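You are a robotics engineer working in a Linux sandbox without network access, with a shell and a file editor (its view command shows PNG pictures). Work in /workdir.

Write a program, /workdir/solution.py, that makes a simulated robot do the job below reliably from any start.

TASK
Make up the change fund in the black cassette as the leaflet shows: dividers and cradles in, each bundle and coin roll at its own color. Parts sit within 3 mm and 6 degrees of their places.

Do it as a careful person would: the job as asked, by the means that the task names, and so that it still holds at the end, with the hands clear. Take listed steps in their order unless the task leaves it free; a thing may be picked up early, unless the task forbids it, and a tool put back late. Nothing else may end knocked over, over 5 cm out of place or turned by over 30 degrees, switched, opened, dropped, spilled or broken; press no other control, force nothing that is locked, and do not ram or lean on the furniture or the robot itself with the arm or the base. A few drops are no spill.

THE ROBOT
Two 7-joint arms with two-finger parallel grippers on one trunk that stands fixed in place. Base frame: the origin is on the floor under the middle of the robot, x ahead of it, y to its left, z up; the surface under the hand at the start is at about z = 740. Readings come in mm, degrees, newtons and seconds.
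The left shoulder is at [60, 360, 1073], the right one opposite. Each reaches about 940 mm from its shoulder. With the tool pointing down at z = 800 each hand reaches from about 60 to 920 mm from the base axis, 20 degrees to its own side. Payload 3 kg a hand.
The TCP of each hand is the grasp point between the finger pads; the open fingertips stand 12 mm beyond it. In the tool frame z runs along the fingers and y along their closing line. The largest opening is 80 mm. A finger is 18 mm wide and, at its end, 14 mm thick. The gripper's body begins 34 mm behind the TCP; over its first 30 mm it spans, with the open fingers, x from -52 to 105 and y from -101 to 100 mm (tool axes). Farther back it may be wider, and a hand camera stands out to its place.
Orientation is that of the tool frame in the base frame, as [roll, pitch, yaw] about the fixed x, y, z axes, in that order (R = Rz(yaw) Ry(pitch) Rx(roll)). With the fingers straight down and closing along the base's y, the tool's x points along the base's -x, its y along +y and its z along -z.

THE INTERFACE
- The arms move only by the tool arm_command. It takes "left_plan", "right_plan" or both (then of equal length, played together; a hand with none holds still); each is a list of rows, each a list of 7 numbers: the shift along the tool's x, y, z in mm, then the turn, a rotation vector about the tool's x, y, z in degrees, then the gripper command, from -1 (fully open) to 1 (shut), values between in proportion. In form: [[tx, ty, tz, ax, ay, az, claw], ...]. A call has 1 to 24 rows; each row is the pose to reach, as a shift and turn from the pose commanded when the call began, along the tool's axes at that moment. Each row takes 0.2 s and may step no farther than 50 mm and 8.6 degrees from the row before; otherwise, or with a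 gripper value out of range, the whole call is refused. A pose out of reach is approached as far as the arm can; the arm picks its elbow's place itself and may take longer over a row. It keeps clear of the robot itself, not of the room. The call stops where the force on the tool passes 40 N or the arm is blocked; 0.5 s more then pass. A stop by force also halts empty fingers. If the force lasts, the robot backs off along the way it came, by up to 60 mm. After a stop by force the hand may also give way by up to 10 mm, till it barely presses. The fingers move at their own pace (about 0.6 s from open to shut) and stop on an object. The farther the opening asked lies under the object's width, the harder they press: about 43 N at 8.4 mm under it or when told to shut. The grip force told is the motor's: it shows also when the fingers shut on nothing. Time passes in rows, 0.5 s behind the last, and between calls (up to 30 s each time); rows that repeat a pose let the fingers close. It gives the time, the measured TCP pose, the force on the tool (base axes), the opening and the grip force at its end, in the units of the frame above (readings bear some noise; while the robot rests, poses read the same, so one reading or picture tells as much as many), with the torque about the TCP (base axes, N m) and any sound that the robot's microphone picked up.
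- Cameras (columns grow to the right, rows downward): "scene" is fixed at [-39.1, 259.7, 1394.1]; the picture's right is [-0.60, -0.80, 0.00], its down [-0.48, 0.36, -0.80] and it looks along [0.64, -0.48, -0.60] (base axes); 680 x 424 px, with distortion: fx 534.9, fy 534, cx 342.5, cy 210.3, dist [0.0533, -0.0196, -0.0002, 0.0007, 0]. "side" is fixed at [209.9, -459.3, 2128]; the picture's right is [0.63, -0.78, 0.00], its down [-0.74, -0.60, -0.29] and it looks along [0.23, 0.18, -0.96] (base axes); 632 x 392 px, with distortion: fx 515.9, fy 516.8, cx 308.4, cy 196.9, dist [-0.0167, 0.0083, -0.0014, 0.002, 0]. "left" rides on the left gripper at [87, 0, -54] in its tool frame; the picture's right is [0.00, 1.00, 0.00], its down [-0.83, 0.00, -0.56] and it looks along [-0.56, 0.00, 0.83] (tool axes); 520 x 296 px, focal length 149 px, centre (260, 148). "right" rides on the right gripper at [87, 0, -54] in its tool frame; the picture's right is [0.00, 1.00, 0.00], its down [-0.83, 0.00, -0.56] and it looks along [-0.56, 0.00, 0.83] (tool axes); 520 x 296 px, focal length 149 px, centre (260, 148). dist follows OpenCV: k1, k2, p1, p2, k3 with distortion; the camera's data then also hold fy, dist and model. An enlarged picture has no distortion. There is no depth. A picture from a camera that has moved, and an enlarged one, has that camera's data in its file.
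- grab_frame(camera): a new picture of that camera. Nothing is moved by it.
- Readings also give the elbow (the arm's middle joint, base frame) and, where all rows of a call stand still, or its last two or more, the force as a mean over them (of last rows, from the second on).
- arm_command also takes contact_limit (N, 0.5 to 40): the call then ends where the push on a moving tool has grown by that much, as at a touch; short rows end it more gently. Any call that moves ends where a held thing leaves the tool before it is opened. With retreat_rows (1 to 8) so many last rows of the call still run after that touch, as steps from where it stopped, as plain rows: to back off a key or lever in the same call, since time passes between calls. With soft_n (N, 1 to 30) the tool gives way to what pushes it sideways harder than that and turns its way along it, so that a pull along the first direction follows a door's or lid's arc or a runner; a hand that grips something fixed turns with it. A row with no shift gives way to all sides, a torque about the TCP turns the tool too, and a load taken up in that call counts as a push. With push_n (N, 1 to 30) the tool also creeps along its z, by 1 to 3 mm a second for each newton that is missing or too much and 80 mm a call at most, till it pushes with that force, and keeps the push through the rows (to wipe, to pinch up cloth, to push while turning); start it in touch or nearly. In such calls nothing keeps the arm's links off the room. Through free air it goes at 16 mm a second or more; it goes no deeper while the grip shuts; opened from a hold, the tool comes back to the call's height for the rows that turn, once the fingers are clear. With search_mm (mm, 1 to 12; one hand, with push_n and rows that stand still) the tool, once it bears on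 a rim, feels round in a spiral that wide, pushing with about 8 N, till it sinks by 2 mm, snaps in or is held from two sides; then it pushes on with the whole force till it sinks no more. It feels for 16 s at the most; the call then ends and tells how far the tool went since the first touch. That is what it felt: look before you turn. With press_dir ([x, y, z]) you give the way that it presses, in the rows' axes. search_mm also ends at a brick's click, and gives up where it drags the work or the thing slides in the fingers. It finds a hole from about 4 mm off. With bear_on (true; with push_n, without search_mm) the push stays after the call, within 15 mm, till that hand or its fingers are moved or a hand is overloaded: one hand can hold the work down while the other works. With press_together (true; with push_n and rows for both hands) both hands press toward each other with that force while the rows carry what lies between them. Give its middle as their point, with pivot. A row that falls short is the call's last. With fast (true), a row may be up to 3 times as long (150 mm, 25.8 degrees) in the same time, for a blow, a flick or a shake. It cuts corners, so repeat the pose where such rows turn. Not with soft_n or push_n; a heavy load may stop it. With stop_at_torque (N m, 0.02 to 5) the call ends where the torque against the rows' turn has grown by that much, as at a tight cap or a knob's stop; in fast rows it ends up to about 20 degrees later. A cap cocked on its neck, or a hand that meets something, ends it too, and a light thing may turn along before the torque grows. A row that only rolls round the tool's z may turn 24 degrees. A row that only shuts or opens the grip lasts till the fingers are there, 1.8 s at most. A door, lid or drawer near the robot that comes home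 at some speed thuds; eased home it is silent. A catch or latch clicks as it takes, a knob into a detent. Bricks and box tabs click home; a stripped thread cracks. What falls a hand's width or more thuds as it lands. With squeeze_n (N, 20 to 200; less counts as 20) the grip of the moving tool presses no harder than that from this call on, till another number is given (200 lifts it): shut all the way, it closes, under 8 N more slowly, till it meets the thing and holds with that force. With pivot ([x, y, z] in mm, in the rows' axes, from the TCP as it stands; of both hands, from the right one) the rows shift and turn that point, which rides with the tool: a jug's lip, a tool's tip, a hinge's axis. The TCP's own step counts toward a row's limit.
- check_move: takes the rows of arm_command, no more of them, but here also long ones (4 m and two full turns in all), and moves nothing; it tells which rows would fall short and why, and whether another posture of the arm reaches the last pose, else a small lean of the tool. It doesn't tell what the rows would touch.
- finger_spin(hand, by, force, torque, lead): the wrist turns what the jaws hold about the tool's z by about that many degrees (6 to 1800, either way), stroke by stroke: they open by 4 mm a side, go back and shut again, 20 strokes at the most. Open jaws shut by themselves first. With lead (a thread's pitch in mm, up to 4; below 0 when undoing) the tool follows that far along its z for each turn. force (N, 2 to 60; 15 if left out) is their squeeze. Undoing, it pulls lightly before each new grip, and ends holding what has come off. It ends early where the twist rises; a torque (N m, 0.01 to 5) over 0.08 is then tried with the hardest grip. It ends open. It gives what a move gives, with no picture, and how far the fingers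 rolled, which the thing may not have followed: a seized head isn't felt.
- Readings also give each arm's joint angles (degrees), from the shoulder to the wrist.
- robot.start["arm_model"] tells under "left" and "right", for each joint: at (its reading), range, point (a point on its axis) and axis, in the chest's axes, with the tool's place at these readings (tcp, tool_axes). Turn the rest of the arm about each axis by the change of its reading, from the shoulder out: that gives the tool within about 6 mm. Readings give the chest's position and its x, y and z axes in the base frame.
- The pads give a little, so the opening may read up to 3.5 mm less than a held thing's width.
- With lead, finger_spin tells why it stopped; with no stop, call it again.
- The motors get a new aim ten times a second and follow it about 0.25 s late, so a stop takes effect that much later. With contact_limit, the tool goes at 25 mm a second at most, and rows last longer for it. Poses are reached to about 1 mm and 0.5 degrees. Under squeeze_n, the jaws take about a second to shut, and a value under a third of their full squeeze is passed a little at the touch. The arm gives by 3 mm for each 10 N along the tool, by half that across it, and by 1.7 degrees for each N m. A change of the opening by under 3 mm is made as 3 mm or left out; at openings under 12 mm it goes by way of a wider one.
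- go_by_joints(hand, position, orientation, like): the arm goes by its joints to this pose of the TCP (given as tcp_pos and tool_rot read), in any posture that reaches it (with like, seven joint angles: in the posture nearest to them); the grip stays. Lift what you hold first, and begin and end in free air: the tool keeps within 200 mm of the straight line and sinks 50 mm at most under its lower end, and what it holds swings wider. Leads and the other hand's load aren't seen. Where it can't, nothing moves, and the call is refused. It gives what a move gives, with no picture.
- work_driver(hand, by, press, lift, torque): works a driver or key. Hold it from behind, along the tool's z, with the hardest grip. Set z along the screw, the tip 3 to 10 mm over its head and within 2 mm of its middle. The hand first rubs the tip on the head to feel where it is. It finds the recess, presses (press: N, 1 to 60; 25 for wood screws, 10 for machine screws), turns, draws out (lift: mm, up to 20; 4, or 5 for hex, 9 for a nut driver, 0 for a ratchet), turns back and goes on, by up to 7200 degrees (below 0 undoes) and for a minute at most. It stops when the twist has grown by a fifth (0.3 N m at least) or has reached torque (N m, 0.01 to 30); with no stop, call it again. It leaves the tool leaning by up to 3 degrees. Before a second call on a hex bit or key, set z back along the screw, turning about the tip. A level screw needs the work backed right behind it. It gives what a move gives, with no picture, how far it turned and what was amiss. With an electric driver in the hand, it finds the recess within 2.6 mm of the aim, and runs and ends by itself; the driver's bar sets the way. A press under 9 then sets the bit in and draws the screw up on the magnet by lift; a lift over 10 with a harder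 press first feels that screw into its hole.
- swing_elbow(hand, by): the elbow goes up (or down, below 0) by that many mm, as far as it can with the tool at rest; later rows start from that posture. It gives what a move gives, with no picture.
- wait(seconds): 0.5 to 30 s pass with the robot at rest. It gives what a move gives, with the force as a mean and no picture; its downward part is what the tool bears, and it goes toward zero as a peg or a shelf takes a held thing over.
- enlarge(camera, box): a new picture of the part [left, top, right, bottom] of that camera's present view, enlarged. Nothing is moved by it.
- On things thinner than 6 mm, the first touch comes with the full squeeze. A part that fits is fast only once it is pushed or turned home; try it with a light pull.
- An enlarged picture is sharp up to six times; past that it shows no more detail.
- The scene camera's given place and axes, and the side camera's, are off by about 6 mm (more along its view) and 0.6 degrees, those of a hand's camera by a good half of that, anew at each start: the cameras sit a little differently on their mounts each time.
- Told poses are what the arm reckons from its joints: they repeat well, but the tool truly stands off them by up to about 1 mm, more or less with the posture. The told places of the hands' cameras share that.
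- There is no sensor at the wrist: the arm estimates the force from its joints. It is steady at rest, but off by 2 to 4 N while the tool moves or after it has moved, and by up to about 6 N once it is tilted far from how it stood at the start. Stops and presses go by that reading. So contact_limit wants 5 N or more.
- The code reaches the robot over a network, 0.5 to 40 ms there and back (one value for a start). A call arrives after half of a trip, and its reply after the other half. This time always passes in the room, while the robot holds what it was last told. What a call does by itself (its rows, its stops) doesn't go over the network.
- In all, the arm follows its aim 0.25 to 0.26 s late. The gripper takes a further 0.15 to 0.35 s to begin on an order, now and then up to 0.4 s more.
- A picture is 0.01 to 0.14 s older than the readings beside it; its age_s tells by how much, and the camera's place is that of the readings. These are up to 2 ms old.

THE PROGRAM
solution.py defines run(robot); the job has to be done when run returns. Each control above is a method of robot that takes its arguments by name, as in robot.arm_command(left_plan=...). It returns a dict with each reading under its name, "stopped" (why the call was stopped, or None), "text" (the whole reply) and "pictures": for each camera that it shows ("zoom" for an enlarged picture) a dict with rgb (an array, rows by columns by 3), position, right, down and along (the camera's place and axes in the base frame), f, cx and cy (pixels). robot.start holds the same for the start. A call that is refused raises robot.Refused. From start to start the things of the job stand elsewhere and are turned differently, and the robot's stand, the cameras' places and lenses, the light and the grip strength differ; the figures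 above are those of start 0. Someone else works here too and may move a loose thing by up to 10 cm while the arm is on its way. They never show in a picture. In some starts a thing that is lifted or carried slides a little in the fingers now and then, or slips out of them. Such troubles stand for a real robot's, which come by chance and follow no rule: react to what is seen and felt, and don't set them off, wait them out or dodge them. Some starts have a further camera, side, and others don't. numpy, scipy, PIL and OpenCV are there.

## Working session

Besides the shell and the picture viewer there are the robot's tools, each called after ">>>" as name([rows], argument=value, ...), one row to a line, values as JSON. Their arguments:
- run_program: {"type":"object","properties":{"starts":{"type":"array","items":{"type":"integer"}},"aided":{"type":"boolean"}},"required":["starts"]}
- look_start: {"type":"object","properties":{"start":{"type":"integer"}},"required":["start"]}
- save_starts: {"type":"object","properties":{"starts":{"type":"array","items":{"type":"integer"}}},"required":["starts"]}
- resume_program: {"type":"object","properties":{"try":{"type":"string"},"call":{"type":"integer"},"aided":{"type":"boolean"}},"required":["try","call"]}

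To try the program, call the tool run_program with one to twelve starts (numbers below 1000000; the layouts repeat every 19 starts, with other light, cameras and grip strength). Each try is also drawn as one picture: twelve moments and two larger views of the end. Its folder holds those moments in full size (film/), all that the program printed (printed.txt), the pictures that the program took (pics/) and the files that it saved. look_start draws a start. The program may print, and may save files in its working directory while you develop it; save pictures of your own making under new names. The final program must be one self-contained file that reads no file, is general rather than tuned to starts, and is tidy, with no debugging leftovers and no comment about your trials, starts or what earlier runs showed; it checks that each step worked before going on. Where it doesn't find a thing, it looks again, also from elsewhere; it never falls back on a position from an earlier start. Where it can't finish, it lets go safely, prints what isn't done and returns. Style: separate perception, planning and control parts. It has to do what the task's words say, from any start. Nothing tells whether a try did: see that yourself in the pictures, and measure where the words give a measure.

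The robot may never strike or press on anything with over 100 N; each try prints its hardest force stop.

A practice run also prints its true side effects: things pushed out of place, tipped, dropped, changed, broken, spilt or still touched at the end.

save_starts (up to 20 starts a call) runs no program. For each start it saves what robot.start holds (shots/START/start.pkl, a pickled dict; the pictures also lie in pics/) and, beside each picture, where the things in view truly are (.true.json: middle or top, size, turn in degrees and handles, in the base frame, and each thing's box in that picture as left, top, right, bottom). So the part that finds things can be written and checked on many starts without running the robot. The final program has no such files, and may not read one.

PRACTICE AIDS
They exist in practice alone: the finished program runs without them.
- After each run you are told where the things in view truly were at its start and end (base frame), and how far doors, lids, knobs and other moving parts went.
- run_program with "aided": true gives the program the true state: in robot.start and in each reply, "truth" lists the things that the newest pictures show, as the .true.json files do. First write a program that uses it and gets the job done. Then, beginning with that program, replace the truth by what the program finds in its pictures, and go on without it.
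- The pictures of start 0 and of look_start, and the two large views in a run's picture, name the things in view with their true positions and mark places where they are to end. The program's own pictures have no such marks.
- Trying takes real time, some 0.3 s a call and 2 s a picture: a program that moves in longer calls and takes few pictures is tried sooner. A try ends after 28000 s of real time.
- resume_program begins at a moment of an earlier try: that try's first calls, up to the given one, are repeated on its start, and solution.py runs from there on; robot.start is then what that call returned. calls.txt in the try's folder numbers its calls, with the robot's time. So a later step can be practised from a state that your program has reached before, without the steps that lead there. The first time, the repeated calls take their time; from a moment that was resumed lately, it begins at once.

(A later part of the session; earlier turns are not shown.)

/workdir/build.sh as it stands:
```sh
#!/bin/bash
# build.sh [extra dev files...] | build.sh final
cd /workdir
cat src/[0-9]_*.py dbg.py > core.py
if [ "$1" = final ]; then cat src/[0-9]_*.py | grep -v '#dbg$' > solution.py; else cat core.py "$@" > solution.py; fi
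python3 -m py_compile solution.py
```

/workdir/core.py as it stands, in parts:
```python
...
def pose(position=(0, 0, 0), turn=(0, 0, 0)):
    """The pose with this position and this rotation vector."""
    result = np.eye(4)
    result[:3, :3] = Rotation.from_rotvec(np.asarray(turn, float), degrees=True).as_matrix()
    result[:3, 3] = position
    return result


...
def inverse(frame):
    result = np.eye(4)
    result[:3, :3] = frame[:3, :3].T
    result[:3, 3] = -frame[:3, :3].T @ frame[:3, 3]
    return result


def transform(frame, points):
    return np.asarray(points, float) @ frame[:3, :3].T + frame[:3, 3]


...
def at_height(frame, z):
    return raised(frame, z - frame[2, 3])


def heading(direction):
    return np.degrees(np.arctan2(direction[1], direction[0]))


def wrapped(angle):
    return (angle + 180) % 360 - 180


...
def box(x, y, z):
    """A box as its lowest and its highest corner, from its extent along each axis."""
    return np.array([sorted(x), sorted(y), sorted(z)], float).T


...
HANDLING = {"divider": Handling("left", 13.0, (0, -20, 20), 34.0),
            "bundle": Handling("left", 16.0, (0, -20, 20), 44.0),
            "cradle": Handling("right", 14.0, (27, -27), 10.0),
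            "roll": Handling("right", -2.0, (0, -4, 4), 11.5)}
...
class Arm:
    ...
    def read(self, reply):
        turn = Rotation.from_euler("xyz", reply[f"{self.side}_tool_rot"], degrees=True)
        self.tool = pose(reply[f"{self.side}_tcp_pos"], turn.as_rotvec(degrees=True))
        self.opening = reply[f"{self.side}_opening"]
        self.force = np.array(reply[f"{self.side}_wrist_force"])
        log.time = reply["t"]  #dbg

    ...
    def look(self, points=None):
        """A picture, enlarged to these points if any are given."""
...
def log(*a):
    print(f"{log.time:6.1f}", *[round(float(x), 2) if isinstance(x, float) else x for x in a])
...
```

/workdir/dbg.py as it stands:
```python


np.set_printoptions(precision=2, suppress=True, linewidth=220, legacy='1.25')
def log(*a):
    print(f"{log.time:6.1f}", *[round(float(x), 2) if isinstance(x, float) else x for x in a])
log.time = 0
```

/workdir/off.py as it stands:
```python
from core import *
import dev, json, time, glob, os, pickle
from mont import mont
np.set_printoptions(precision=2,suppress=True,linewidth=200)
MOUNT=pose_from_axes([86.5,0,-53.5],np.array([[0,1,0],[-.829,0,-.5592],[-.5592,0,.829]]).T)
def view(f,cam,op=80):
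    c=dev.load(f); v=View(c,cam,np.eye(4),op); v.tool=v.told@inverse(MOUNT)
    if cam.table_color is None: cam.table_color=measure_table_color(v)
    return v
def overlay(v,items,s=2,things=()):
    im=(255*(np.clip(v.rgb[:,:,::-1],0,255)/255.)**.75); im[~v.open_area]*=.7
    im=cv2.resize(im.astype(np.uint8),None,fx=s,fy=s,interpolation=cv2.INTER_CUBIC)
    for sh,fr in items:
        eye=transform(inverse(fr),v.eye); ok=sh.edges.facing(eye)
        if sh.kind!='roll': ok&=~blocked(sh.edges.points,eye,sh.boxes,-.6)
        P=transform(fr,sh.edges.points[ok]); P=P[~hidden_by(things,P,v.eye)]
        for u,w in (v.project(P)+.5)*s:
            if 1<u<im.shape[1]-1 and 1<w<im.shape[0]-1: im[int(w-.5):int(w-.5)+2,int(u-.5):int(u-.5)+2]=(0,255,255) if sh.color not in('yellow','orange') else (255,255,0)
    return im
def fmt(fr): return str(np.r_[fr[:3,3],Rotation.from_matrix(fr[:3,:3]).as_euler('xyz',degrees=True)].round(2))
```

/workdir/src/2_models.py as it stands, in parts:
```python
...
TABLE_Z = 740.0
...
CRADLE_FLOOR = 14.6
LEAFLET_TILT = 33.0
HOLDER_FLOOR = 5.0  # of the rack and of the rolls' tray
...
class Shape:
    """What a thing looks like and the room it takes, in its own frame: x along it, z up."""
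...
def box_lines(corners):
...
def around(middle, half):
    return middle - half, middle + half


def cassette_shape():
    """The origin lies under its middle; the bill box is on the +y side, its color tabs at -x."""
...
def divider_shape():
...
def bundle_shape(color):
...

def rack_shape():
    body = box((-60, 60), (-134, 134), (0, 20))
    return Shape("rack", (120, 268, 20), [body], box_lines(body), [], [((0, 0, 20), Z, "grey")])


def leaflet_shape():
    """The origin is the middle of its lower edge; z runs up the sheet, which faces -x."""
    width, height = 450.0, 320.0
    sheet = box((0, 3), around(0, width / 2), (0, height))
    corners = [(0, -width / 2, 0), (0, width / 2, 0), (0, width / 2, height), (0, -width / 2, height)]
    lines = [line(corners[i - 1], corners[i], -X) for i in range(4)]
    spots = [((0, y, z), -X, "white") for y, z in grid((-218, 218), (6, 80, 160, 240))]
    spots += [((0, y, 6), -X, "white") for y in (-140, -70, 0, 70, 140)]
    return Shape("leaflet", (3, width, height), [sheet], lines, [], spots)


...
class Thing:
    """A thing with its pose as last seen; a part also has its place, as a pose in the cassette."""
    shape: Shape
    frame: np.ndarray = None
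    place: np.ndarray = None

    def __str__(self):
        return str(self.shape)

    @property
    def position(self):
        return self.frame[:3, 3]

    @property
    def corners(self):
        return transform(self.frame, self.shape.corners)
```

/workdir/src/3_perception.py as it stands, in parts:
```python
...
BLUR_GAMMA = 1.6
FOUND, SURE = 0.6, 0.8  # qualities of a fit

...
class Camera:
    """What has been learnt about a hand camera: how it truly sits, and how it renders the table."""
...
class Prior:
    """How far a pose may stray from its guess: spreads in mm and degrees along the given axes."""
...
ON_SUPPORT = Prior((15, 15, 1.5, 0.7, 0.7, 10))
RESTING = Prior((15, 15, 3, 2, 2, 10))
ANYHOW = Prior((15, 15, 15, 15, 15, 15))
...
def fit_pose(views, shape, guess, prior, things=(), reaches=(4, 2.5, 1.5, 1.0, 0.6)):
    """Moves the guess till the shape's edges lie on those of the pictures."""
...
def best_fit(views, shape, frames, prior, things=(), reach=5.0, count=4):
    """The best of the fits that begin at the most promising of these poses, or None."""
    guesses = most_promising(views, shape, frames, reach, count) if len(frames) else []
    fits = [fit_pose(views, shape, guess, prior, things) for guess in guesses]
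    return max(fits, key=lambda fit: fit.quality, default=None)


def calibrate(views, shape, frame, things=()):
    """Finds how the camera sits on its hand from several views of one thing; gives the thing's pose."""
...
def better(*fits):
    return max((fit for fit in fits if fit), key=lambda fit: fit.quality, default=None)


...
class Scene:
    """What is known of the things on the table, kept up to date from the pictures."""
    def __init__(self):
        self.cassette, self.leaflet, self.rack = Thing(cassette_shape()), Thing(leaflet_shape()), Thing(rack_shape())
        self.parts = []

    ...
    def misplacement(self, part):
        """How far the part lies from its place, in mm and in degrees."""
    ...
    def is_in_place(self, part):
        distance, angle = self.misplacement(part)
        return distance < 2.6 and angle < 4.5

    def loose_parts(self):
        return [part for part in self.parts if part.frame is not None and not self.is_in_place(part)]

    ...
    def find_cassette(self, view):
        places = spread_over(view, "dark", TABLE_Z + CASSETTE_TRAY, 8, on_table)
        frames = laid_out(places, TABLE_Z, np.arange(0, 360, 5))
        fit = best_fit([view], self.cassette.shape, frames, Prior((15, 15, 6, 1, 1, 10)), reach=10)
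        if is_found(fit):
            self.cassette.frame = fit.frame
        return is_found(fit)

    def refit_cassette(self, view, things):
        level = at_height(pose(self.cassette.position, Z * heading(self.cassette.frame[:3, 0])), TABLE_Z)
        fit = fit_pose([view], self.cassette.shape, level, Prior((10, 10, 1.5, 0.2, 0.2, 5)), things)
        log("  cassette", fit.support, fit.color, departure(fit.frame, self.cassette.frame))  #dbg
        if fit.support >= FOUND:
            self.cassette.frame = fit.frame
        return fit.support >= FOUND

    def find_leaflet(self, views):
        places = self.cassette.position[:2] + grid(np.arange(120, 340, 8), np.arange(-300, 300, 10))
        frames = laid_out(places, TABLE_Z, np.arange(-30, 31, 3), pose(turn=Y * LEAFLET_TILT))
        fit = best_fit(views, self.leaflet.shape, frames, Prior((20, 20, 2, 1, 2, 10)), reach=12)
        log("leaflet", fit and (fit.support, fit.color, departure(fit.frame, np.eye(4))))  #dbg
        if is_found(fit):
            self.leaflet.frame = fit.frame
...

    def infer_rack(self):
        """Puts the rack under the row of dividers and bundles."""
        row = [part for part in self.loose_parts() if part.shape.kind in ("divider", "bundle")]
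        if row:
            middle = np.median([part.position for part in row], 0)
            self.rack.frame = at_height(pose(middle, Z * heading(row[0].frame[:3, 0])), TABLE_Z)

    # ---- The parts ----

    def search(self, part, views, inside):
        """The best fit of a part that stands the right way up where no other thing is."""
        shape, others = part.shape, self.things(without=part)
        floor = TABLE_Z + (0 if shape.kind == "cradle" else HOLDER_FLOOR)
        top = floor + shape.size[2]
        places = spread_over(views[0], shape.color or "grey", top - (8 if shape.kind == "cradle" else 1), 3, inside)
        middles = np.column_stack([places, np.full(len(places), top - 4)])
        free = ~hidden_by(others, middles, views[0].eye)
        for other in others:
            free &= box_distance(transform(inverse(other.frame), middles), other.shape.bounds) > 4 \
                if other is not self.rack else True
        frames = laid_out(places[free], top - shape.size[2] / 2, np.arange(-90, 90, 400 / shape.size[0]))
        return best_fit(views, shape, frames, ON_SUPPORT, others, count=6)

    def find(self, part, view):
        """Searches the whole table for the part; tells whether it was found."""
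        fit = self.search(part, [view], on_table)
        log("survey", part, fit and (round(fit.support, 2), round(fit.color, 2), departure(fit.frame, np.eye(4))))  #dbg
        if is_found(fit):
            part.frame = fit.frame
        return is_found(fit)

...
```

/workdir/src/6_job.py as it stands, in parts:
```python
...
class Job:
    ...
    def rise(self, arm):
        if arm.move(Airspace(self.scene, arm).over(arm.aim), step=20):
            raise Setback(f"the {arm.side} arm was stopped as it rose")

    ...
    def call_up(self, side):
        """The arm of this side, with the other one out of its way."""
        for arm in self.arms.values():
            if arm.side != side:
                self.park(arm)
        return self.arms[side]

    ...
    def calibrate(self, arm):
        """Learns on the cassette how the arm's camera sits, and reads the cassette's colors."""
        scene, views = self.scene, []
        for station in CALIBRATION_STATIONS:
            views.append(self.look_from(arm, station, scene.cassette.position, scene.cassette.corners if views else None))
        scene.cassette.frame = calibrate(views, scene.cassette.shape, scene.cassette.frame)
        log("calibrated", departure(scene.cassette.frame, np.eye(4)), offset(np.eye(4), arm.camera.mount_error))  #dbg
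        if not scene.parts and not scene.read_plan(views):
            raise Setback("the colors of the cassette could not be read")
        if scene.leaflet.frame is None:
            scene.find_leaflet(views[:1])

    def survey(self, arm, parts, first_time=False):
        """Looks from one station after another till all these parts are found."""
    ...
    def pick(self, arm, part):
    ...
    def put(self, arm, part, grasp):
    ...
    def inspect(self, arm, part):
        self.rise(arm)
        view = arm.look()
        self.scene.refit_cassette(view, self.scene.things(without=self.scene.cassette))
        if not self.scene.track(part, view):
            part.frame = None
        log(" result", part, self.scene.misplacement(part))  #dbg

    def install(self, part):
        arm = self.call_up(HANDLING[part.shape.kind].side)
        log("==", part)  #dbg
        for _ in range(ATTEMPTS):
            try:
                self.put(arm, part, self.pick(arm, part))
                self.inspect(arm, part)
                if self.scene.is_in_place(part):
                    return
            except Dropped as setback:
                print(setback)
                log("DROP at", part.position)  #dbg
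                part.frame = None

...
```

View /workdir/v/a.png

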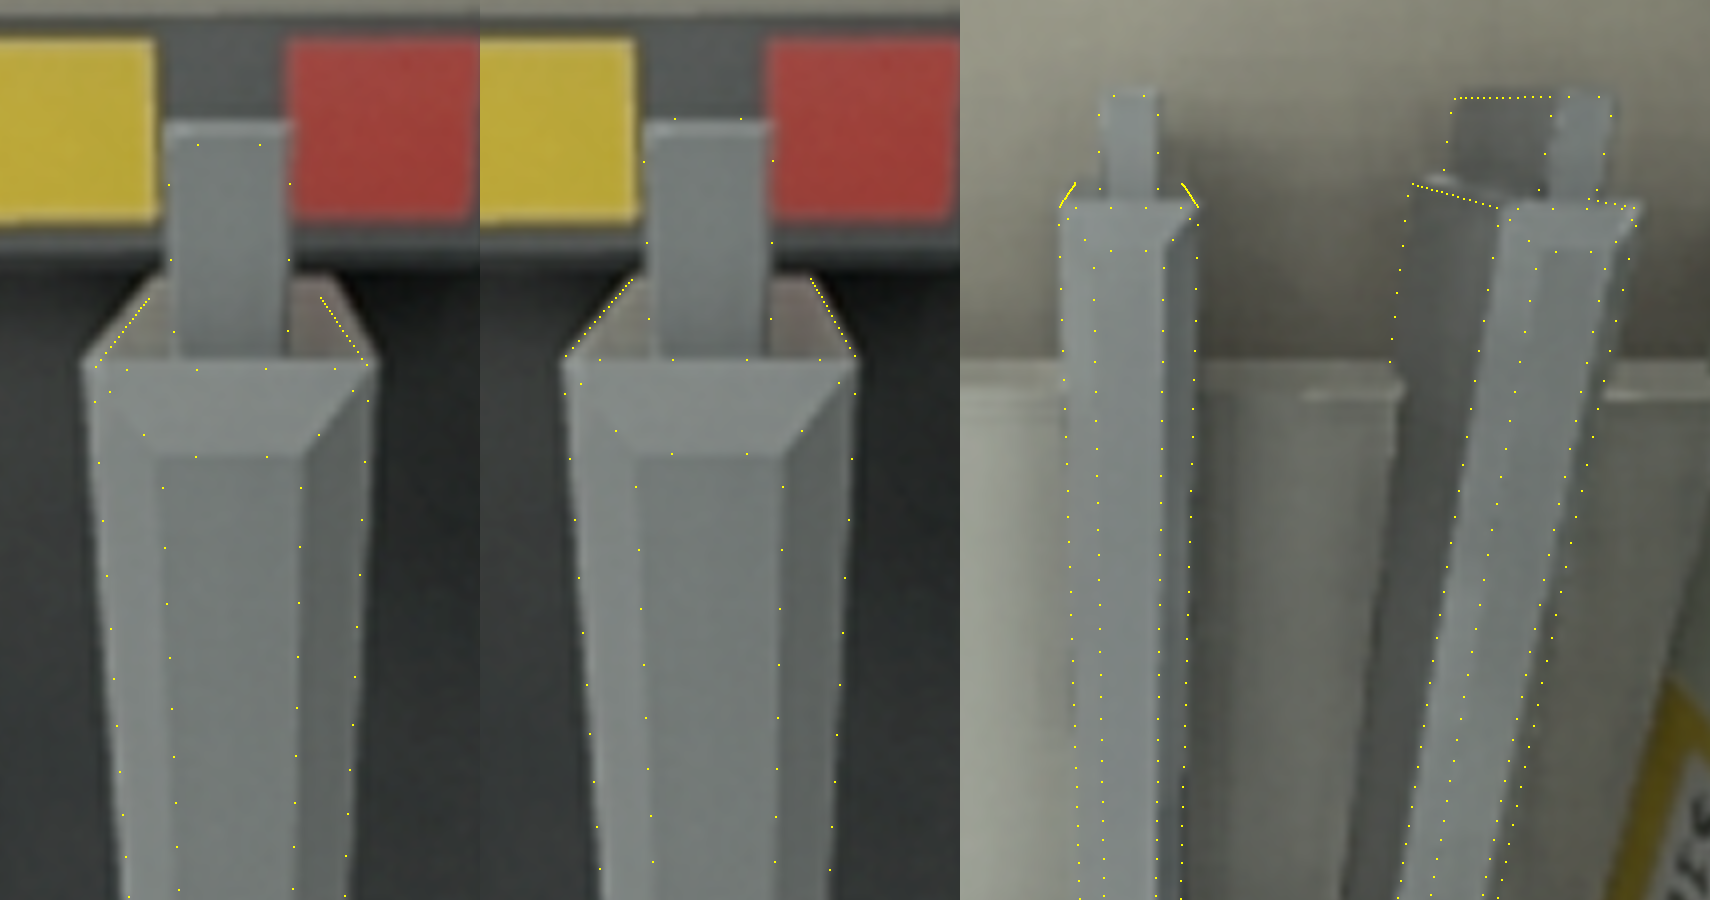

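```bash
cd /workdir && python3 - <<'EOF'
p='src/2_models.py'; s=open(p).read()
s=s.replace('''def rack_shape():
    body = box((-60, 60), (-134, 134), (0, 20))
    return Shape("rack", (120, 268, 20), [body], box_lines(body), [], [((0, 0, 20), Z, "grey")])
''','''def rack_shape(slots):
    body = box((-60, 60), around(0, slots * RACK_PITCH / 2 + 1), (0, 20))
    return Shape("rack", body[1] - body[0], [body], box_lines(body), [], [((0, 0, 20), Z, "grey")])
''')
s=s.replace("LEAFLET_TILT =","RACK_SLOTS, RACK_PITCH = 7, 38.0\nLEAFLET_TILT =")
s=s.replace('''sheet = box((0, 3), around(0, width / 2), (0, height))''','''sheet = box((0, 160), around(0, width / 2), (0, height))''')
s=s.replace('''z runs up the sheet, which faces -x."""''','''z runs up the sheet, which faces -x and has its stand behind."""''')
s=s.replace('''    place: np.ndarray = None
''','''    place: np.ndarray = None
    seated: bool = False
''')
open(p,'w').write(s)
p='src/3_perception.py'; s=open(p).read()
s=s.replace('''        self.cassette, self.leaflet, self.rack = Thing(cassette_shape()), Thing(leaflet_shape()), Thing(rack_shape())
''','''        self.cassette, self.leaflet = Thing(cassette_shape()), Thing(leaflet_shape())
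        self.rack = Thing(rack_shape(RACK_SLOTS))
''')
s=s.replace("part.frame is not None and not self.is_in_place(part)]","part.frame is not None and not part.seated]")
s=s.replace('''        if fit.support >= FOUND:
            self.cassette.frame = fit.frame
        return fit.support >= FOUND
''','''        if fit.support >= FOUND:
            self.move_cassette(fit.frame)
        return fit.support >= FOUND

    def move_cassette(self, frame):
        for part in self.parts:
            if part.seated:
                part.frame = frame @ inverse(self.cassette.frame) @ part.frame
        self.cassette.frame = frame
''')
a=s.index("    def infer_rack"); b=s.index("    # ---- The parts ----")
s=s[:a]+'''    def infer_rack(self):
        """Puts the rack under the row of dividers and bundles, as long as the parts not yet seen may make it."""
        row = [part for part in self.loose_parts() if part.shape.kind in ("divider", "bundle")]
        if row:
            yaw = np.median([wrapped(2 * heading(part.frame[:3, 0])) / 2 for part in row])
            frame = at_height(pose(np.median([part.position for part in row], 0), Z * yaw), TABLE_Z)
            across = transform(inverse(frame), [part.position for part in row])[:, 1]
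            spanned = min(round(np.ptp(across) / RACK_PITCH) + 1, RACK_SLOTS)
            self.rack = Thing(rack_shape(2 * RACK_SLOTS - spanned), frame @ pose(Y * (across.min() + across.max()) / 2))

    def free_slots(self, part):
        """The poses that a divider or a bundle would have in the rack's slots that no other part fills."""
        if self.rack.frame is None or part.shape.kind not in ("divider", "bundle"):
            return []
        last = (self.rack.shape.size[1] - RACK_PITCH) / 2 - 1
        slots = [self.rack.frame @ pose((0, y, HOLDER_FLOOR + part.shape.size[2] / 2))
                 for y in np.arange(-last, last + 1, RACK_PITCH)]
        others = [other for other in self.loose_parts() if other is not part]
        return [slot for slot in slots if all(np.linalg.norm(other.position - slot[:3, 3]) > 25 for other in others)]

'''+s[b:]
s=s.replace('''        return best_fit(views, shape, frames, ON_SUPPORT, others, count=6)''','''        slots = [slot for slot in self.free_slots(part) if inside(slot[None, :2, 3])[0]]
        return better(best_fit(views, shape, frames, ON_SUPPORT, others, count=6),
                      *(fit_pose(views, shape, slot, IN_SLOT, others, (2.5, 1.5, 1.0, 0.6)) for slot in slots))''')
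s=s.replace("RESTING = Prior","IN_SLOT = Prior((1, 1, 0.5, 0.3, 0.3, 0.3))\nRESTING = Prior")
s=s.replace("FOUND, SURE = 0.6, 0.8","FOUND, SURE = 0.55, 0.8")
open(p,'w').write(s)
p='src/6_job.py'; s=open(p).read()
s=s.replace('''                if self.scene.is_in_place(part):
                    return''','''                if self.scene.is_in_place(part):
                    part.seated = True
                    return''')
s=s.replace("scene.cassette.frame = calibrate(views, scene.cassette.shape, scene.cassette.frame)","scene.move_cassette(calibrate(views, scene.cassette.shape, scene.cassette.frame))")
open(p,'w').write(s)
EOF
./build.sh; cat > t2.py <<'EOF'
from off import *
cam=Camera(); cam.mount_error=pose([ 0.53 , 0.51, -2.17],[  0.16,  0.25,  0.24])
view('runs/010_start0/pics/008_left.png',cam)
for f in ('022','026','029','033'):
    v=view(f'runs/010_start0/pics/{f}_left.png',cam)
    sc=Scene(); sc.cassette.frame=pose((625,-230,740))
    sc.parts=[Thing(bundle_shape(c),place=pose()) for c in('red','blue','yellow','purple')]+[Thing(divider_shape(),place=pose()) for _ in range(3)]
    for p in sc.parts:
        if sc.find(p,v): sc.infer_rack()
    print(fmt(sc.rack.frame),sc.rack.shape.size)
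EOF
python3 t2.py | grep -v bundle
cat > x2.py <<'EOF'


def run(robot):
    job=Job(robot); scene=job.scene; ev=[]
    first = job.find_cassette()
    for side in sorted(job.arms, key=lambda side: side != first):
        arm = job.call_up(side); job.calibrate(arm)
        job.survey(arm, [part for part in scene.parts if HANDLING[part.shape.kind].side == side], True)
    P=scene.parts
    for part in P[3:11]+P[:3]+P[11:]:
        arm=job.call_up(HANDLING[part.shape.kind].side); log('==',part)
        try:
            g=job.pick(arm,part); p0=arm.tool[:3,3]
            job.put(arm,part,g); job.inspect(arm,part); part.seated=scene.is_in_place(part)
            ev.append(f'{part}: {np.array(scene.misplacement(part))}')
        except Setback as e:
            ev.append(f'{part}: {e} {arm.tool[:3,3]-p0 if isinstance(e,Dropped) else ""} t={log.time}')
            if arm.load is not None: break
            job.rise(arm); arm.look()
    print('\n'.join(ev))
EOF
./build.sh x2.py
```

```text
   0.0 survey divider (0.72, 0.9, array([545.11, -37.61, 767.18,   0.05,  -0.  ,  -1.01]))
   0.0 survey divider (0.67, 0.9, array([550.23,  36.94, 766.29,  -0.39,   0.01,  -3.6 ]))
   0.0 survey divider (0.57, 0.98, array([545.66,   1.01, 766.97,  -0.33,  -0.2 ,  -0.9 ]))
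[548.21  76.24 740.     0.     0.    -1.01] [120. 268.  20.]
   0.0 survey divider (0.85, 1.0, array([548.58,  38.48, 767.47,  -0.59,   0.1 ,  -1.13]))
   0.0 survey divider (0.88, 1.0, array([543.16,   0.66, 767.06,  -0.3 ,   0.11,  -1.38]))
   0.0 survey divider (0.89, 0.96, array([545.19, -37.51, 767.08,   0.02,   0.  ,  -1.15]))
[545.18   0.52 740.     0.     0.    -1.15] [120. 420.  20.]
   0.0 survey divider (0.87, 0.95, array([545.36, -38.38, 767.15,  -0.05,   0.08,  -1.08]))
   0.0 survey divider (0.85, 0.69, array([545.96,  -0.38, 767.07,  -0.08,   0.02,  -1.09]))
   0.0 survey divider (0.85, 0.67, array([546.56,  37.87, 767.08,  -0.01,  -0.03,  -1.03]))
[547.15  75.74 740.     0.     0.    -1.11] [120. 268.  20.]
   0.0 survey divider (0.91, 1.0, array([547.54,  38.66, 766.92,   0.01,   0.08,  -0.75]))
   0.0 survey divider (0.84, 1.0, array([546.75,   0.43, 766.92,   0.05,   0.02,  -0.75]))
   0.0 survey divider (0.81, 1.0, array([545.66, -37.46, 766.81,   0.13,   0.14,  -0.78]))
[548.81  76.17 740.     0.     0.    -0.75] [120. 268.  20.]
```

>>> run_program(starts=[0,1,2,4])

```text
start 0: the program ran to its end; ended at 352 s after 284 calls; force stops 0; side effects: fund one is still touched; picture: runs/011_start0/film.png
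truly, at the start (base frame, mm): bill divider middle [545.0, -38.0, 767.0], turned -1.0 degrees; bill divider middle [546.0, 0.0, 767.0], turned -1.0 degrees; bill divider middle [547.0, 38.0, 767.0], turned -1.0 degrees; one dollar bundle middle [548.0, 114.0, 778.0], turned -1.0 degrees; five dollar bundle middle [549.0, 190.0, 778.0], turned -1.0 degrees; ten dollar bundle middle [547.0, 76.0, 778.0], turned -1.0 degrees; twenty dollar bundle middle [549.0, 152.0, 778.0], turned -1.0 degrees; red coin cradle middle [618.0, -580.0, 753.0], turned -143.0 degrees; penny roll middle [721.0, -491.0, 755.0], turned -86.0 degrees; blue coin cradle middle [609.0, -454.0, 753.0], turned -108.0 degrees; nickel roll middle [728.0, -594.0, 756.0], turned -86.0 degrees; green coin cradle middle [455.0, -642.0, 753.0], turned 141.0 degrees; dime roll middle [717.0, -440.0, 754.0], turned -86.0 degrees; orange coin cradle middle [398.0, -407.0, 753.0], turned -88.0 degrees; quarter roll middle [724.0, -542.0, 757.0], turned -86.0 degrees; bill rack middle [547.0, 76.0, 750.0], turned -1.0 degrees
truly, at the end (base frame, mm): bill divider middle [545.0, -38.0, 767.0], turned -1.0 degrees; bill divider middle [625.0, -184.0, 770.0], turned 0.0 degrees; bill divider middle [626.0, -126.0, 770.0], turned 0.0 degrees; one dollar bundle middle [594.0, -109.0, 807.0], turned -1.0 degrees; five dollar bundle middle [549.0, 190.0, 778.0], turned -1.0 degrees; ten dollar bundle middle [547.0, 76.0, 778.0], turned -1.0 degrees; twenty dollar bundle middle [549.0, 152.0, 778.0], turned -1.0 degrees; red coin cradle middle [577.0, -257.0, 765.0], turned -90.0 degrees; penny roll middle [578.0, -257.0, 776.0], turned -90.0 degrees; blue coin cradle middle [577.0, -325.0, 765.0], turned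 -90.0 degrees; nickel roll middle [576.0, -325.0, 777.0], turned -89.0 degrees; green coin cradle middle [477.0, -644.0, 753.0], turned 127.0 degrees; dime roll middle [671.0, -257.0, 761.0], turned -89.0 degrees; orange coin cradle middle [673.0, -325.0, 765.0], turned -90.0 degrees; quarter roll middle [672.0, -326.0, 778.0], turned -89.0 degrees; change fund cassette middle [625.0, -230.0, 761.0], turned -90.0 degrees
in row 12 (left hand): the force on the tool changed by as much as was asked; the commanded pose now lies on the row's line, as far along as t miss [  0.3   -0.46 -27.94  -0.01   0.61   0.15] F [ 0.9  0.8 -0.2] op 10.2
 324.8   sunk [ 0.09  0.23 25.95  0.01  0.6  -0.16] [2.2 0.3 0.3]
 327.8   in hand 0.82 1.0 [-0.53  0.26  2.55 -0.15 -2.45  0.02]
 327.8   cassette 0.85 0.68 [ 0.06 -0.12 -0.17 -0.01 -0.09  0.  ]
 328.9     settle [-0.66 -0.18  0.37 -0.14 -0.26  0.19] 0.68
 329.6     settle [ 0.34  0.12 -0.73 -0.04 -0.16  0.18] 0.37
 333.3     stop: stopped in row 16 (left hand): the force on the tool changed by as much as was asked; the commanded pose now lies on the row's line, as far along as t miss [  0.34  -0.55 -21.37   0.25   0.33  -0.19] F [ 0.1  1.2 -0.6] op 10.2
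 333.3   sunk [ 0.84  0.02 19.37 -0.23  0.34  0.19] [-0.4  0.2 -0.5]
 336.5   in hand 0.73 1.0 [ 0.86 -0.24  0.16 -0.14  0.38  0.19]
 336.5   slid 0.8 1.0 [-8.63 -0.24  2.44 -0.17  2.94  0.11]
 336.5   cassette 0.77 0.59 [-0.05 -0.31  0.57 -0.05 -0.    0.  ]
 337.9     settle [-0.27 -0.17 -0.15  0.18 -0.33 -0.42] 0.74
 338.6     settle [-0.27 -0.17 -0.45  0.18 -0.32  0.08] 0.29
 342.6     stop: stopped in row 17 (left hand): the force on the tool changed by as much as was asked; the commanded pose now lies on the row's line, as far along as t miss [ -1.26  -0.93 -18.03  -0.18  -0.03  -0.08] F [ 0.4 -0.4  0.8] op 10.2
 342.6   sunk [ 1.33 -0.37 16.05  0.18 -0.02  0.08] [ 1.  -1.1  0. ]
 345.8   in hand 0.64 1.0 [ 0.79  1.15  0.3   0.55  1.34 -0.35]
 345.8   slid 0.89 1.0 [-5.24  0.66  4.64  0.54 -0.64 -0.77]
 345.8   cassette 0.67 0.6 [-0.24  0.2  -0.2   0.06  0.01 -0.07]
 347.1     settle [-1.02  0.56 -0.12 -0.22 -0.16 -0.06] 1.02
 347.9     settle [-0.32 -0.14  0.58 -0.22 -0.16 -0.06] 0.32
 352.4     stop: stopped in row 20 (left hand): the force on the tool changed by as much as was asked; the commanded pose now lies on the row's line, as far along as t miss [ -0.71   0.04 -11.3    0.32   0.34   0.06] F [ 1.2 -0.3  0.7] op 10.2
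 352.4   sunk [ 0.88  0.26  9.28 -0.31  0.35 -0.06] [ 2.3 -0.5  0.4]
orange cradle: [0.5  0.31]
green cradle: the green cradle slipped out of the fingers [34.6 56.1 64.8] t=104.6
blue cradle: [0.38 0.25]
red cradle: [0.2  0.17]
orange roll: [0.95 1.08]
green roll: [inf inf]
blue roll: [2.28 0.9 ]
red roll: [0.98 0.83]
divider: there is no room to take the divider  t=246.8
divider: [2.4  1.15]
divider: [1.7  0.68]
blue bundle: the blue bundle did not go in  t=352.4

start 1: the program ran to its end; ended at 333 s after 272 calls; force stops 0; side effects: none; picture: runs/011_start1/film.png
truly, at the start (base frame, mm): bill divider middle [526.0, 157.0, 767.0], turned -7.0 degrees; bill divider middle [530.0, 194.0, 767.0], turned -7.0 degrees; bill divider middle [535.0, 232.0, 767.0], turned -7.0 degrees; one dollar bundle middle [545.0, 308.0, 778.0], turned -7.0 degrees; five dollar bundle middle [554.0, 383.0, 778.0], turned -7.0 degrees; ten dollar bundle middle [540.0, 270.0, 778.0], turned -7.0 degrees; twenty dollar bundle middle [549.0, 345.0, 778.0], turned -7.0 degrees; red coin cradle middle [628.0, -309.0, 753.0], turned -77.0 degrees; penny roll middle [760.0, -312.0, 755.0], turned -97.0 degrees; blue coin cradle middle [626.0, -225.0, 753.0], turned -76.0 degrees; nickel roll middle [746.0, -415.0, 756.0], turned -97.0 degrees; green coin cradle middle [544.0, -439.0, 753.0], turned -49.0 degrees; dime roll middle [766.0, -261.0, 754.0], turned -97.0 degrees; orange coin cradle middle [464.0, -231.0, 753.0], turned 129.0 degrees; quarter roll middle [753.0, -363.0, 757.0], turned -97.0 degrees; change fund cassette middle [625.0, -30.0, 761.0], turned -90.0 degrees
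truly, at the end (base frame, mm): bill divider middle [526.0, 157.0, 767.0], turned -7.0 degrees; bill divider middle [530.0, 194.0, 767.0], turned -7.0 degrees; bill divider middle [535.0, 232.0, 767.0], turned -7.0 degrees; one dollar bundle middle [624.0, 89.0, 781.0], turned 0.0 degrees; five dollar bundle middle [625.0, 60.0, 781.0], turned 0.0 degrees; ten dollar bundle middle [625.0, 30.0, 781.0], turned 0.0 degrees; twenty dollar bundle middle [624.0, 2.0, 781.0], turned 0.0 degrees; red coin cradle middle [577.0, -57.0, 765.0], turned -90.0 degrees; penny roll middle [578.0, -57.0, 776.0], turned -90.0 degrees; blue coin cradle middle [577.0, -125.0, 765.0], turned -90.0 degrees; nickel roll middle [577.0, -125.0, 777.0], turned -90.0 degrees; green coin cradle middle [544.0, -439.0, 753.0], turned -49.0 degrees; dime roll middle [766.0, -260.0, 754.0], turned -97.0 degrees; orange coin cradle middle [673.0, -125.0, 765.0], turned 90.0 degrees; quarter roll middle [672.0, -125.0, 778.0], turned -89.0 degrees; change fund cassette middle [625.0, -30.0, 761.0], turned -90.0 degrees
e
 277.9  grasp [ 0.  0. 29.] [0. 0. 0.] 26.8 0
 281.0   track 0.95 1.0 [ 1.17 -0.3  -1.73 -0.39  0.21 -0.27]
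 281.9     settle [-0.22 -0.29  0.34  0.17  0.01  0.05] 0.3
 285.8     opening 0.0 10.2 10.2 [-0.2  0.2  2.9]
 291.1   in hand 0.97 1.0 [ 0.15  0.02 -0.11 -0.05 -0.07 -0.45]
 291.1   cassette 0.9 1.0 [-0.24 -0.23 -0.25  0.01 -0.12 -0.05]
 292.2     settle [ 0.58  0.39  0.51  0.15  0.08 -0.08] 0.58
 292.9     settle [ 0.38  0.19 -0.89  0.15  0.18 -0.08] 0.38
 293.7     settle [-0.12 -0.71 -0.09 -0.05 -0.22  0.42] 1.28
 294.4     settle [-0.72  0.79 -0.49 -0.55 -0.02 -0.08] 0.9
 295.1     settle [-0.22 -0.71  0.21  0.25  0.18 -0.08] 0.82
 295.9     settle [ 0.48  0.39 -0.09  0.15  0.18 -0.08] 0.5
 301.1   sunk [ 0.58 -0.11  0.31 -0.05 -0.02 -0.08] [-1.9  1.2  6.1]
 303.7     opening 14.8 14.6 14.6 [-0.5 -0.4  1.9]
 305.9   cassette 0.92 0.88 [ 0.22  0.25  0.04 -0.07  0.06  0.02]
 305.9   track 0.99 1.0 [-0.21  0.14 -0.13 -0.07  0.37 -0.  ]
 305.9  result yellow bundle (0.3865891654785519, 0.3170181340343579)
 305.9 == purple bundle
 305.9  grasp [ 0.  0. 29.] [0. 0. 0.] 26.8 0
 310.0   track 0.94 1.0 [ 1.38 -0.15 -0.57 -0.61  0.5   0.13]
 311.0     settle [-0.64 -0.56 -1.12  0.07 -0.25 -0.03] 0.64
 311.7     settle [-0.24  0.34  0.08  0.07 -0.25  0.07] 0.35
 315.6     opening 0.0 10.2 10.2 [-1.   0.8  1.7]
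 321.5   in hand 0.96 1.0 [-0.26  0.73 -0.39  1.05 -0.22 -0.41]
 321.5   cassette 0.89 1.0 [-0.35  0.05 -0.11  0.08 -0.04 -0.02]
 322.6     settle [ 0.57 -0.62  0.13  0.01 -0.22 -0.05] 0.68
 323.3     settle [ 0.57 -0.32 -0.47  0.11 -0.12 -0.05] 0.57
 324.0     settle [-0.43  0.38  0.43 -0.09  0.58  0.05] 0.45
 328.6   sunk [ 0.67  0.38  0.03 -0.19  0.08  0.05] [1.3 2.2 3.4]
 331.2     opening 14.8 15.2 15.2 [-0.2  0.6  0.8]
 333.3   cassette 0.87 1.0 [-0.11  0.02 -0.02 -0.05 -0.02 -0.01]
 333.3   track 0.99 1.0 [-1.15  0.14  0.35  0.15 -0.18 -0.11]
 333.3  result purple bundle (0.7001018590440354, 0.09173347032974642)
orange cradle: [0.59 0.54]
green cradle: there is no room to take the green cradle  t=84.5
blue cradle: [0.58 0.43]
red cradle: [0.67 0.67]
orange roll: [1.24 0.69]
green roll: there is no room to take the green roll  t=157.4
blue roll: [2.94 0.8 ]
red roll: [1.04 0.24]
divider: there is no room to take the divider  t=222.6
divider: there is no room to take the divider  t=225.1
divider: there is no room to take the divider  t=226.4
blue bundle: [0.72 0.31]
red bundle: [0.7  0.09]
yellow bundle: [0.39 0.32]
purple bundle: [0.7  0.09]

start 2: the program ran to its end; ended at 350 s after 294 calls; force stops 0; side effects: fund divider0 is still touched; picture: runs/011_start2/film.png
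truly, at the start (base frame, mm): bill divider middle [561.0, 120.0, 767.0], turned -10.0 degrees; bill divider middle [568.0, 158.0, 767.0], turned -10.0 degrees; bill divider middle [574.0, 195.0, 767.0], turned -10.0 degrees; one dollar bundle middle [587.0, 270.0, 778.0], turned -10.0 degrees; five dollar bundle middle [600.0, 345.0, 778.0], turned -10.0 degrees; ten dollar bundle middle [581.0, 233.0, 778.0], turned -10.0 degrees; twenty dollar bundle middle [594.0, 308.0, 778.0], turned -10.0 degrees; red coin cradle middle [587.0, -437.0, 753.0], turned -69.0 degrees; penny roll middle [742.0, -359.0, 755.0], turned -96.0 degrees; blue coin cradle middle [574.0, -268.0, 753.0], turned -97.0 degrees; nickel roll middle [731.0, -462.0, 756.0], turned -96.0 degrees; green coin cradle middle [473.0, -580.0, 753.0], turned -126.0 degrees; dime roll middle [747.0, -308.0, 754.0], turned -96.0 degrees; orange coin cradle middle [615.0, -336.0, 753.0], turned -80.0 degrees; quarter roll middle [736.0, -410.0, 757.0], turned -96.0 degrees; bill rack middle [581.0, 233.0, 750.0], turned -10.0 degrees
truly, at the end (base frame, mm): bill divider middle [676.0, -34.0, 770.0], turned 0.0 degrees; bill divider middle [675.0, -5.0, 770.0], turned 0.0 degrees; bill divider middle [675.0, 24.0, 770.0], turned 0.0 degrees; one dollar bundle middle [587.0, 270.0, 778.0], turned -10.0 degrees; five dollar bundle middle [600.0, 345.0, 778.0], turned -10.0 degrees; ten dollar bundle middle [581.0, 233.0, 778.0], turned -10.0 degrees; twenty dollar bundle middle [594.0, 308.0, 778.0], turned -10.0 degrees; red coin cradle middle [627.0, -106.0, 765.0], turned -90.0 degrees; penny roll middle [628.0, -105.0, 776.0], turned -90.0 degrees; blue coin cradle middle [627.0, -174.0, 765.0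], turned -90.0 degrees; nickel roll middle [628.0, -175.0, 777.0], turned -90.0 degrees; green coin cradle middle [724.0, -106.0, 765.0], turned -90.0 degrees; dime roll middle [724.0, -107.0, 775.0], turned -90.0 degrees; orange coin cradle middle [723.0, -174.0, 765.0], turned -90.0 degrees; quarter roll middle [722.0, -174.0, 778.0], turned -90.0 degrees; change fund cassette middle [675.0, -80.0, 761.0], turned -90.0 degrees

 304.4  grasp [ 0.  0. 21.] [0. 0. 0.] 28.0 0
 307.7   track 0.52 1.0 [ 0.71  0.65 -1.1  -1.25 -0.53 -0.1 ]
 307.7   searched 0.86 1.0 [ 1.12  3.95 -1.12  0.23 -0.58 -0.16]
 309.1     settle [ 0.31  0.72 -0.14 -0.04  0.03 -0.14] 0.74
 309.8     settle [-0.09 -0.18 -0.44 -0.04  0.03 -0.14] 0.2
 313.5     opening 0.0 11.1 11.1 [-1.2 -0.4  1.1]
 318.7   in hand 0.87 0.91 [ 0.12 -0.54 -0.95 -0.66  0.79 -0.09]
 318.7   cassette 0.87 1.0 [-0.3   0.22 -0.46  0.04  0.08 -0.02]
 319.9     settle [ 0.7   0.31 -0.44 -0.07 -0.08  0.04] 0.7
 320.6     settle [ 0.7   0.31 -0.24 -0.07 -0.08  0.04] 0.7
 321.3     settle [-0.9  -0.19 -0.14 -0.07 -0.08  0.04] 0.9
 322.0     settle [ 0.4   0.31  0.46 -0.07 -0.08  0.04] 0.4
 323.8     stop: stopped in row 6 (left hand): the force on the tool changed by as much as was asked; the commanded pose now lies on the row's line, as far along as th miss [ -0.4   -0.35 -31.85  -0.34   0.02  -0.14] F [-1.4  0.4 -0.1] op 11.1
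 323.8   sunk [-0.    0.11 29.86  0.33  0.02  0.15] [-0.5 -0.5  0.6]
 326.8   in hand 0.9 1.0 [ 0.38  0.06 -0.72  0.43 -2.77  0.09]
 326.8   cassette 0.87 1.0 [ 0.01 -0.12  0.22 -0.02 -0.01 -0.  ]
 327.9     settle [-0.16 -0.22  0.59 -0.07  0.16  0.09] 0.36
 331.9     stop: stopped in row 16 (left hand): the force on the tool changed by as much as was asked; the commanded pose now lies on the row's line, as far along as t miss [-0.21 -0.25 -3.6   0.07 -0.14  0.01] F [-1.4  1.2  1.3] op 11.1
 331.9   sunk [ 0.34 -0.22  1.59 -0.07 -0.14 -0.01] [0.5 0.6 1.4]
 335.1   in hand 0.89 1.0 [-0.14 -0.49  0.29 -0.    0.05  0.06]
 335.1   cassette 0.89 1.0 [ 0.08 -0.11 -0.26  0.03  0.02  0.01]
 336.1     settle [-0.53 -0.17  0.24  0.09  0.29  0.01] 0.54
 336.9     settle [-0.23  1.13 -0.56 -0.11 -0.11  0.02] 1.15
 337.6     settle [ 0.17 -0.47  0.24 -0.11 -0.11  0.02] 0.49
 341.3   sunk [ 0.67 -0.67  1.54 -0.11 -0.11  0.02] [0.8 0.3 5. ]
 344.8   in hand 0.9 1.0 [ 0.29  0.41 -0.36  0.37 -0.08  0.03]
 344.8   cassette 0.88 1.0 [-0.16  0.22  0.21 -0.02  0.    0.01]
 345.8     settle [ 0.56 -0.69  0.72 -0.26  0.11 -0.02] 0.74
 346.6     settle [-0.04  0.21 -0.58  0.24  0.01 -0.04] 0.26
 350.3   sunk [ 0.26 -0.39  1.82  0.14 -0.19 -0.04] [-1.4  1.6  8.3]
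orange cradle: [0.39 0.16]
green cradle: [0.64 0.19]
blue cradle: [0.25 0.25]
red cradle: [0.32 0.32]
orange roll: [1.23 0.78]
green roll: [1.13 0.59]
blue roll: [1.65 0.93]
red roll: [1.66 0.53]
divider: [2.58 1.55]
divider: [2.54 1.14]
divider: the divider did not go in  t=350.3

start 4: the program ran to its end; ended at 421 s after 340 calls; force stops 0; side effects: fund one is still touched; picture: runs/011_start4/film.png
truly, at the start (base frame, mm): bill divider middle [671.0, 152.0, 767.0], turned -28.0 degrees; bill divider middle [688.0, 186.0, 767.0], turned -28.0 degrees; bill divider middle [706.0, 219.0, 767.0], turned -28.0 degrees; one dollar bundle middle [742.0, 286.0, 778.0], turned -28.0 degrees; five dollar bundle middle [777.0, 354.0, 778.0], turned -28.0 degrees; ten dollar bundle middle [724.0, 253.0, 778.0], turned -28.0 degrees; twenty dollar bundle middle [760.0, 320.0, 778.0], turned -28.0 degrees; red coin cradle middle [577.0, -455.0, 753.0], turned -93.0 degrees; penny roll middle [770.0, -388.0, 755.0], turned -103.0 degrees; blue coin cradle middle [441.0, -249.0, 753.0], turned 141.0 degrees; nickel roll middle [746.0, -489.0, 756.0], turned -103.0 degrees; green coin cradle middle [577.0, -573.0, 753.0], turned -123.0 degrees; dime roll middle [782.0, -338.0, 754.0], turned -103.0 degrees; orange coin cradle middle [586.0, -318.0, 753.0], turned -92.0 degrees; quarter roll middle [758.0, -437.0, 757.0], turned -103.0 degrees; change fund cassette middle [675.0, -80.0, 761.0], turned -90.0 degrees
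truly, at the end (base frame, mm): bill divider middle [675.0, 24.0, 770.0], turned 0.0 degrees; bill divider middle [676.0, -34.0, 770.0], turned 0.0 degrees; bill divider middle [676.0, -5.0, 770.0], turned 0.0 degrees; one dollar bundle middle [692.0, 38.0, 799.0], turned 1.0 degrees; five dollar bundle middle [777.0, 354.0, 778.0], turned -28.0 degrees; ten dollar bundle middle [724.0, 253.0, 778.0], turned -28.0 degrees; twenty dollar bundle middle [760.0, 320.0, 778.0], turned -28.0 degrees; red coin cradle middle [627.0, -107.0, 765.0], turned -90.0 degrees; penny roll middle [628.0, -107.0, 776.0], turned -90.0 degrees; blue coin cradle middle [627.0, -175.0, 765.0], turned 90.0 degrees; nickel roll middle [628.0, -174.0, 777.0], turned -90.0 degrees; green coin cradle middle [724.0, -107.0, 765.0], turned -90.0 degrees; dime roll middle [725.0, -106.0, 775.0], turned -90.0 degrees; orange coin cradle middle [723.0, -176.0, 765.0], turned -90.0 degrees; quarter roll middle [722.0, -175.0, 778.0], turned -90.0 degrees; change fund cassette middle [675.0, -80.0, 761.0], turned -90.0 degrees
long as t miss [-0.4  -0.17 -9.1  -0.26 -0.21  0.01] F [-0.5  0.7 -0.5] op 10.5
 391.7   sunk [ 0.63 -0.08  7.08  0.26 -0.21 -0.01] [-2.   1.2  0.3]
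 395.1   in hand 0.83 0.79 [ 0.44 -0.09 -1.45 -0.52 -1.25  0.07]
 395.1   cassette 0.92 0.9 [-0.27  0.57  0.39  0.06  0.06  0.07]
 396.3     settle [-0.97  0.25 -0.35 -0.18 -0.12 -0.13] 0.98
 397.1     settle [ 0.23  0.35  0.35 -0.18 -0.12  0.27] 0.7
 397.9     settle [ 0.33 -0.65 -0.25  0.11  0.28 -0.04] 0.7
 398.6     settle [ 0.03  0.45  0.55  0.11  0.28 -0.04] 0.49
 403.0     stop: stopped in row 20 (left hand): the force on the tool changed by as much as was asked; the commanded pose now lies on the row's line, as far along as t miss [-0.16 -0.23 -9.86 -0.11 -0.22 -0.06] F [0.3 0.5 0.4] op 10.5
 403.0   sunk [ 0.63 -0.05  7.85  0.12 -0.22  0.06] [0.5 0.4 1.7]
 406.4   in hand 0.8 0.68 [ 0.04 -0.42 -1.07 -0.16 -1.37 -0.09]
 406.4   slid 0.83 0.93 [11.54 -0.52 -0.13 -0.45 -1.08  0.18]
 406.4   cassette 0.94 0.91 [ 0.08 -0.47 -0.31 -0.02 -0.02 -0.04]
 407.7     settle [-0.63  0.18  0.5   0.17  0.02 -0.16] 0.63
 408.4     settle [-0.73 -0.02 -0.2   0.17  0.02 -0.16] 0.73
 409.1     settle [ 0.37  0.48 -0.5  -0.33 -0.08 -0.13] 0.68
 409.9     settle [ 0.37 -0.72  0.5  -0.33 -0.08  0.37] 1.2
 410.6     settle [ 0.47  0.28 -0.2   0.17  0.12 -0.16] 0.48
 413.3     stop: stopped in row 11 (left hand): the force on the tool changed by as much as was asked; the commanded pose now lies on the row's line, as far along as t miss [  1.94  -1.01 -30.42  -0.17  -0.08   0.05] F [-1.6  0.2  0.9] op 10.5
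 413.3   sunk [ 0.07 -0.22 28.5   0.17 -0.08 -0.06] [-2.6  0.3  2.4]
 416.3   in hand 0.94 0.8 [-1.81  0.03  0.28  0.05 -3.68 -0.4 ]
 416.3   cassette 0.97 1.0 [ 0.01 -0.15 -0.02 -0.01 -0.04 -0.02]
 417.3     settle [ 0.12  0.84 -0.58 -0.12  0.18  0.09] 0.94
 418.0     settle [ 0.42  0.04  0.22 -0.12  0.18  0.09] 0.45
 420.9     stop: stopped in row 11 (left hand): the force on the tool changed by as much as was asked; the commanded pose now lies on the row's line, as far along as t miss [  3.48  -1.31 -29.19   0.12  -0.22   0.03] F [0.4 0.2 1.1] op 10.5
 420.9   sunk [ 0.32 -0.56 27.42 -0.12 -0.22 -0.01] [0.2 0.3 2.9]
orange cradle: [0.5  0.23]
green cradle: [0.53 0.56]
blue cradle: [0.25 0.48]
red cradle: [0.55 0.84]
orange roll: [0.9  0.65]
green roll: [2.   0.72]
blue roll: [1.36 1.04]
red roll: [0.62 0.64]
divider: [2.52 0.32]
divider: [2.31 0.6 ]
divider: [2.25 0.88]
blue bundle: the blue bundle did not go in  t=420.9
```

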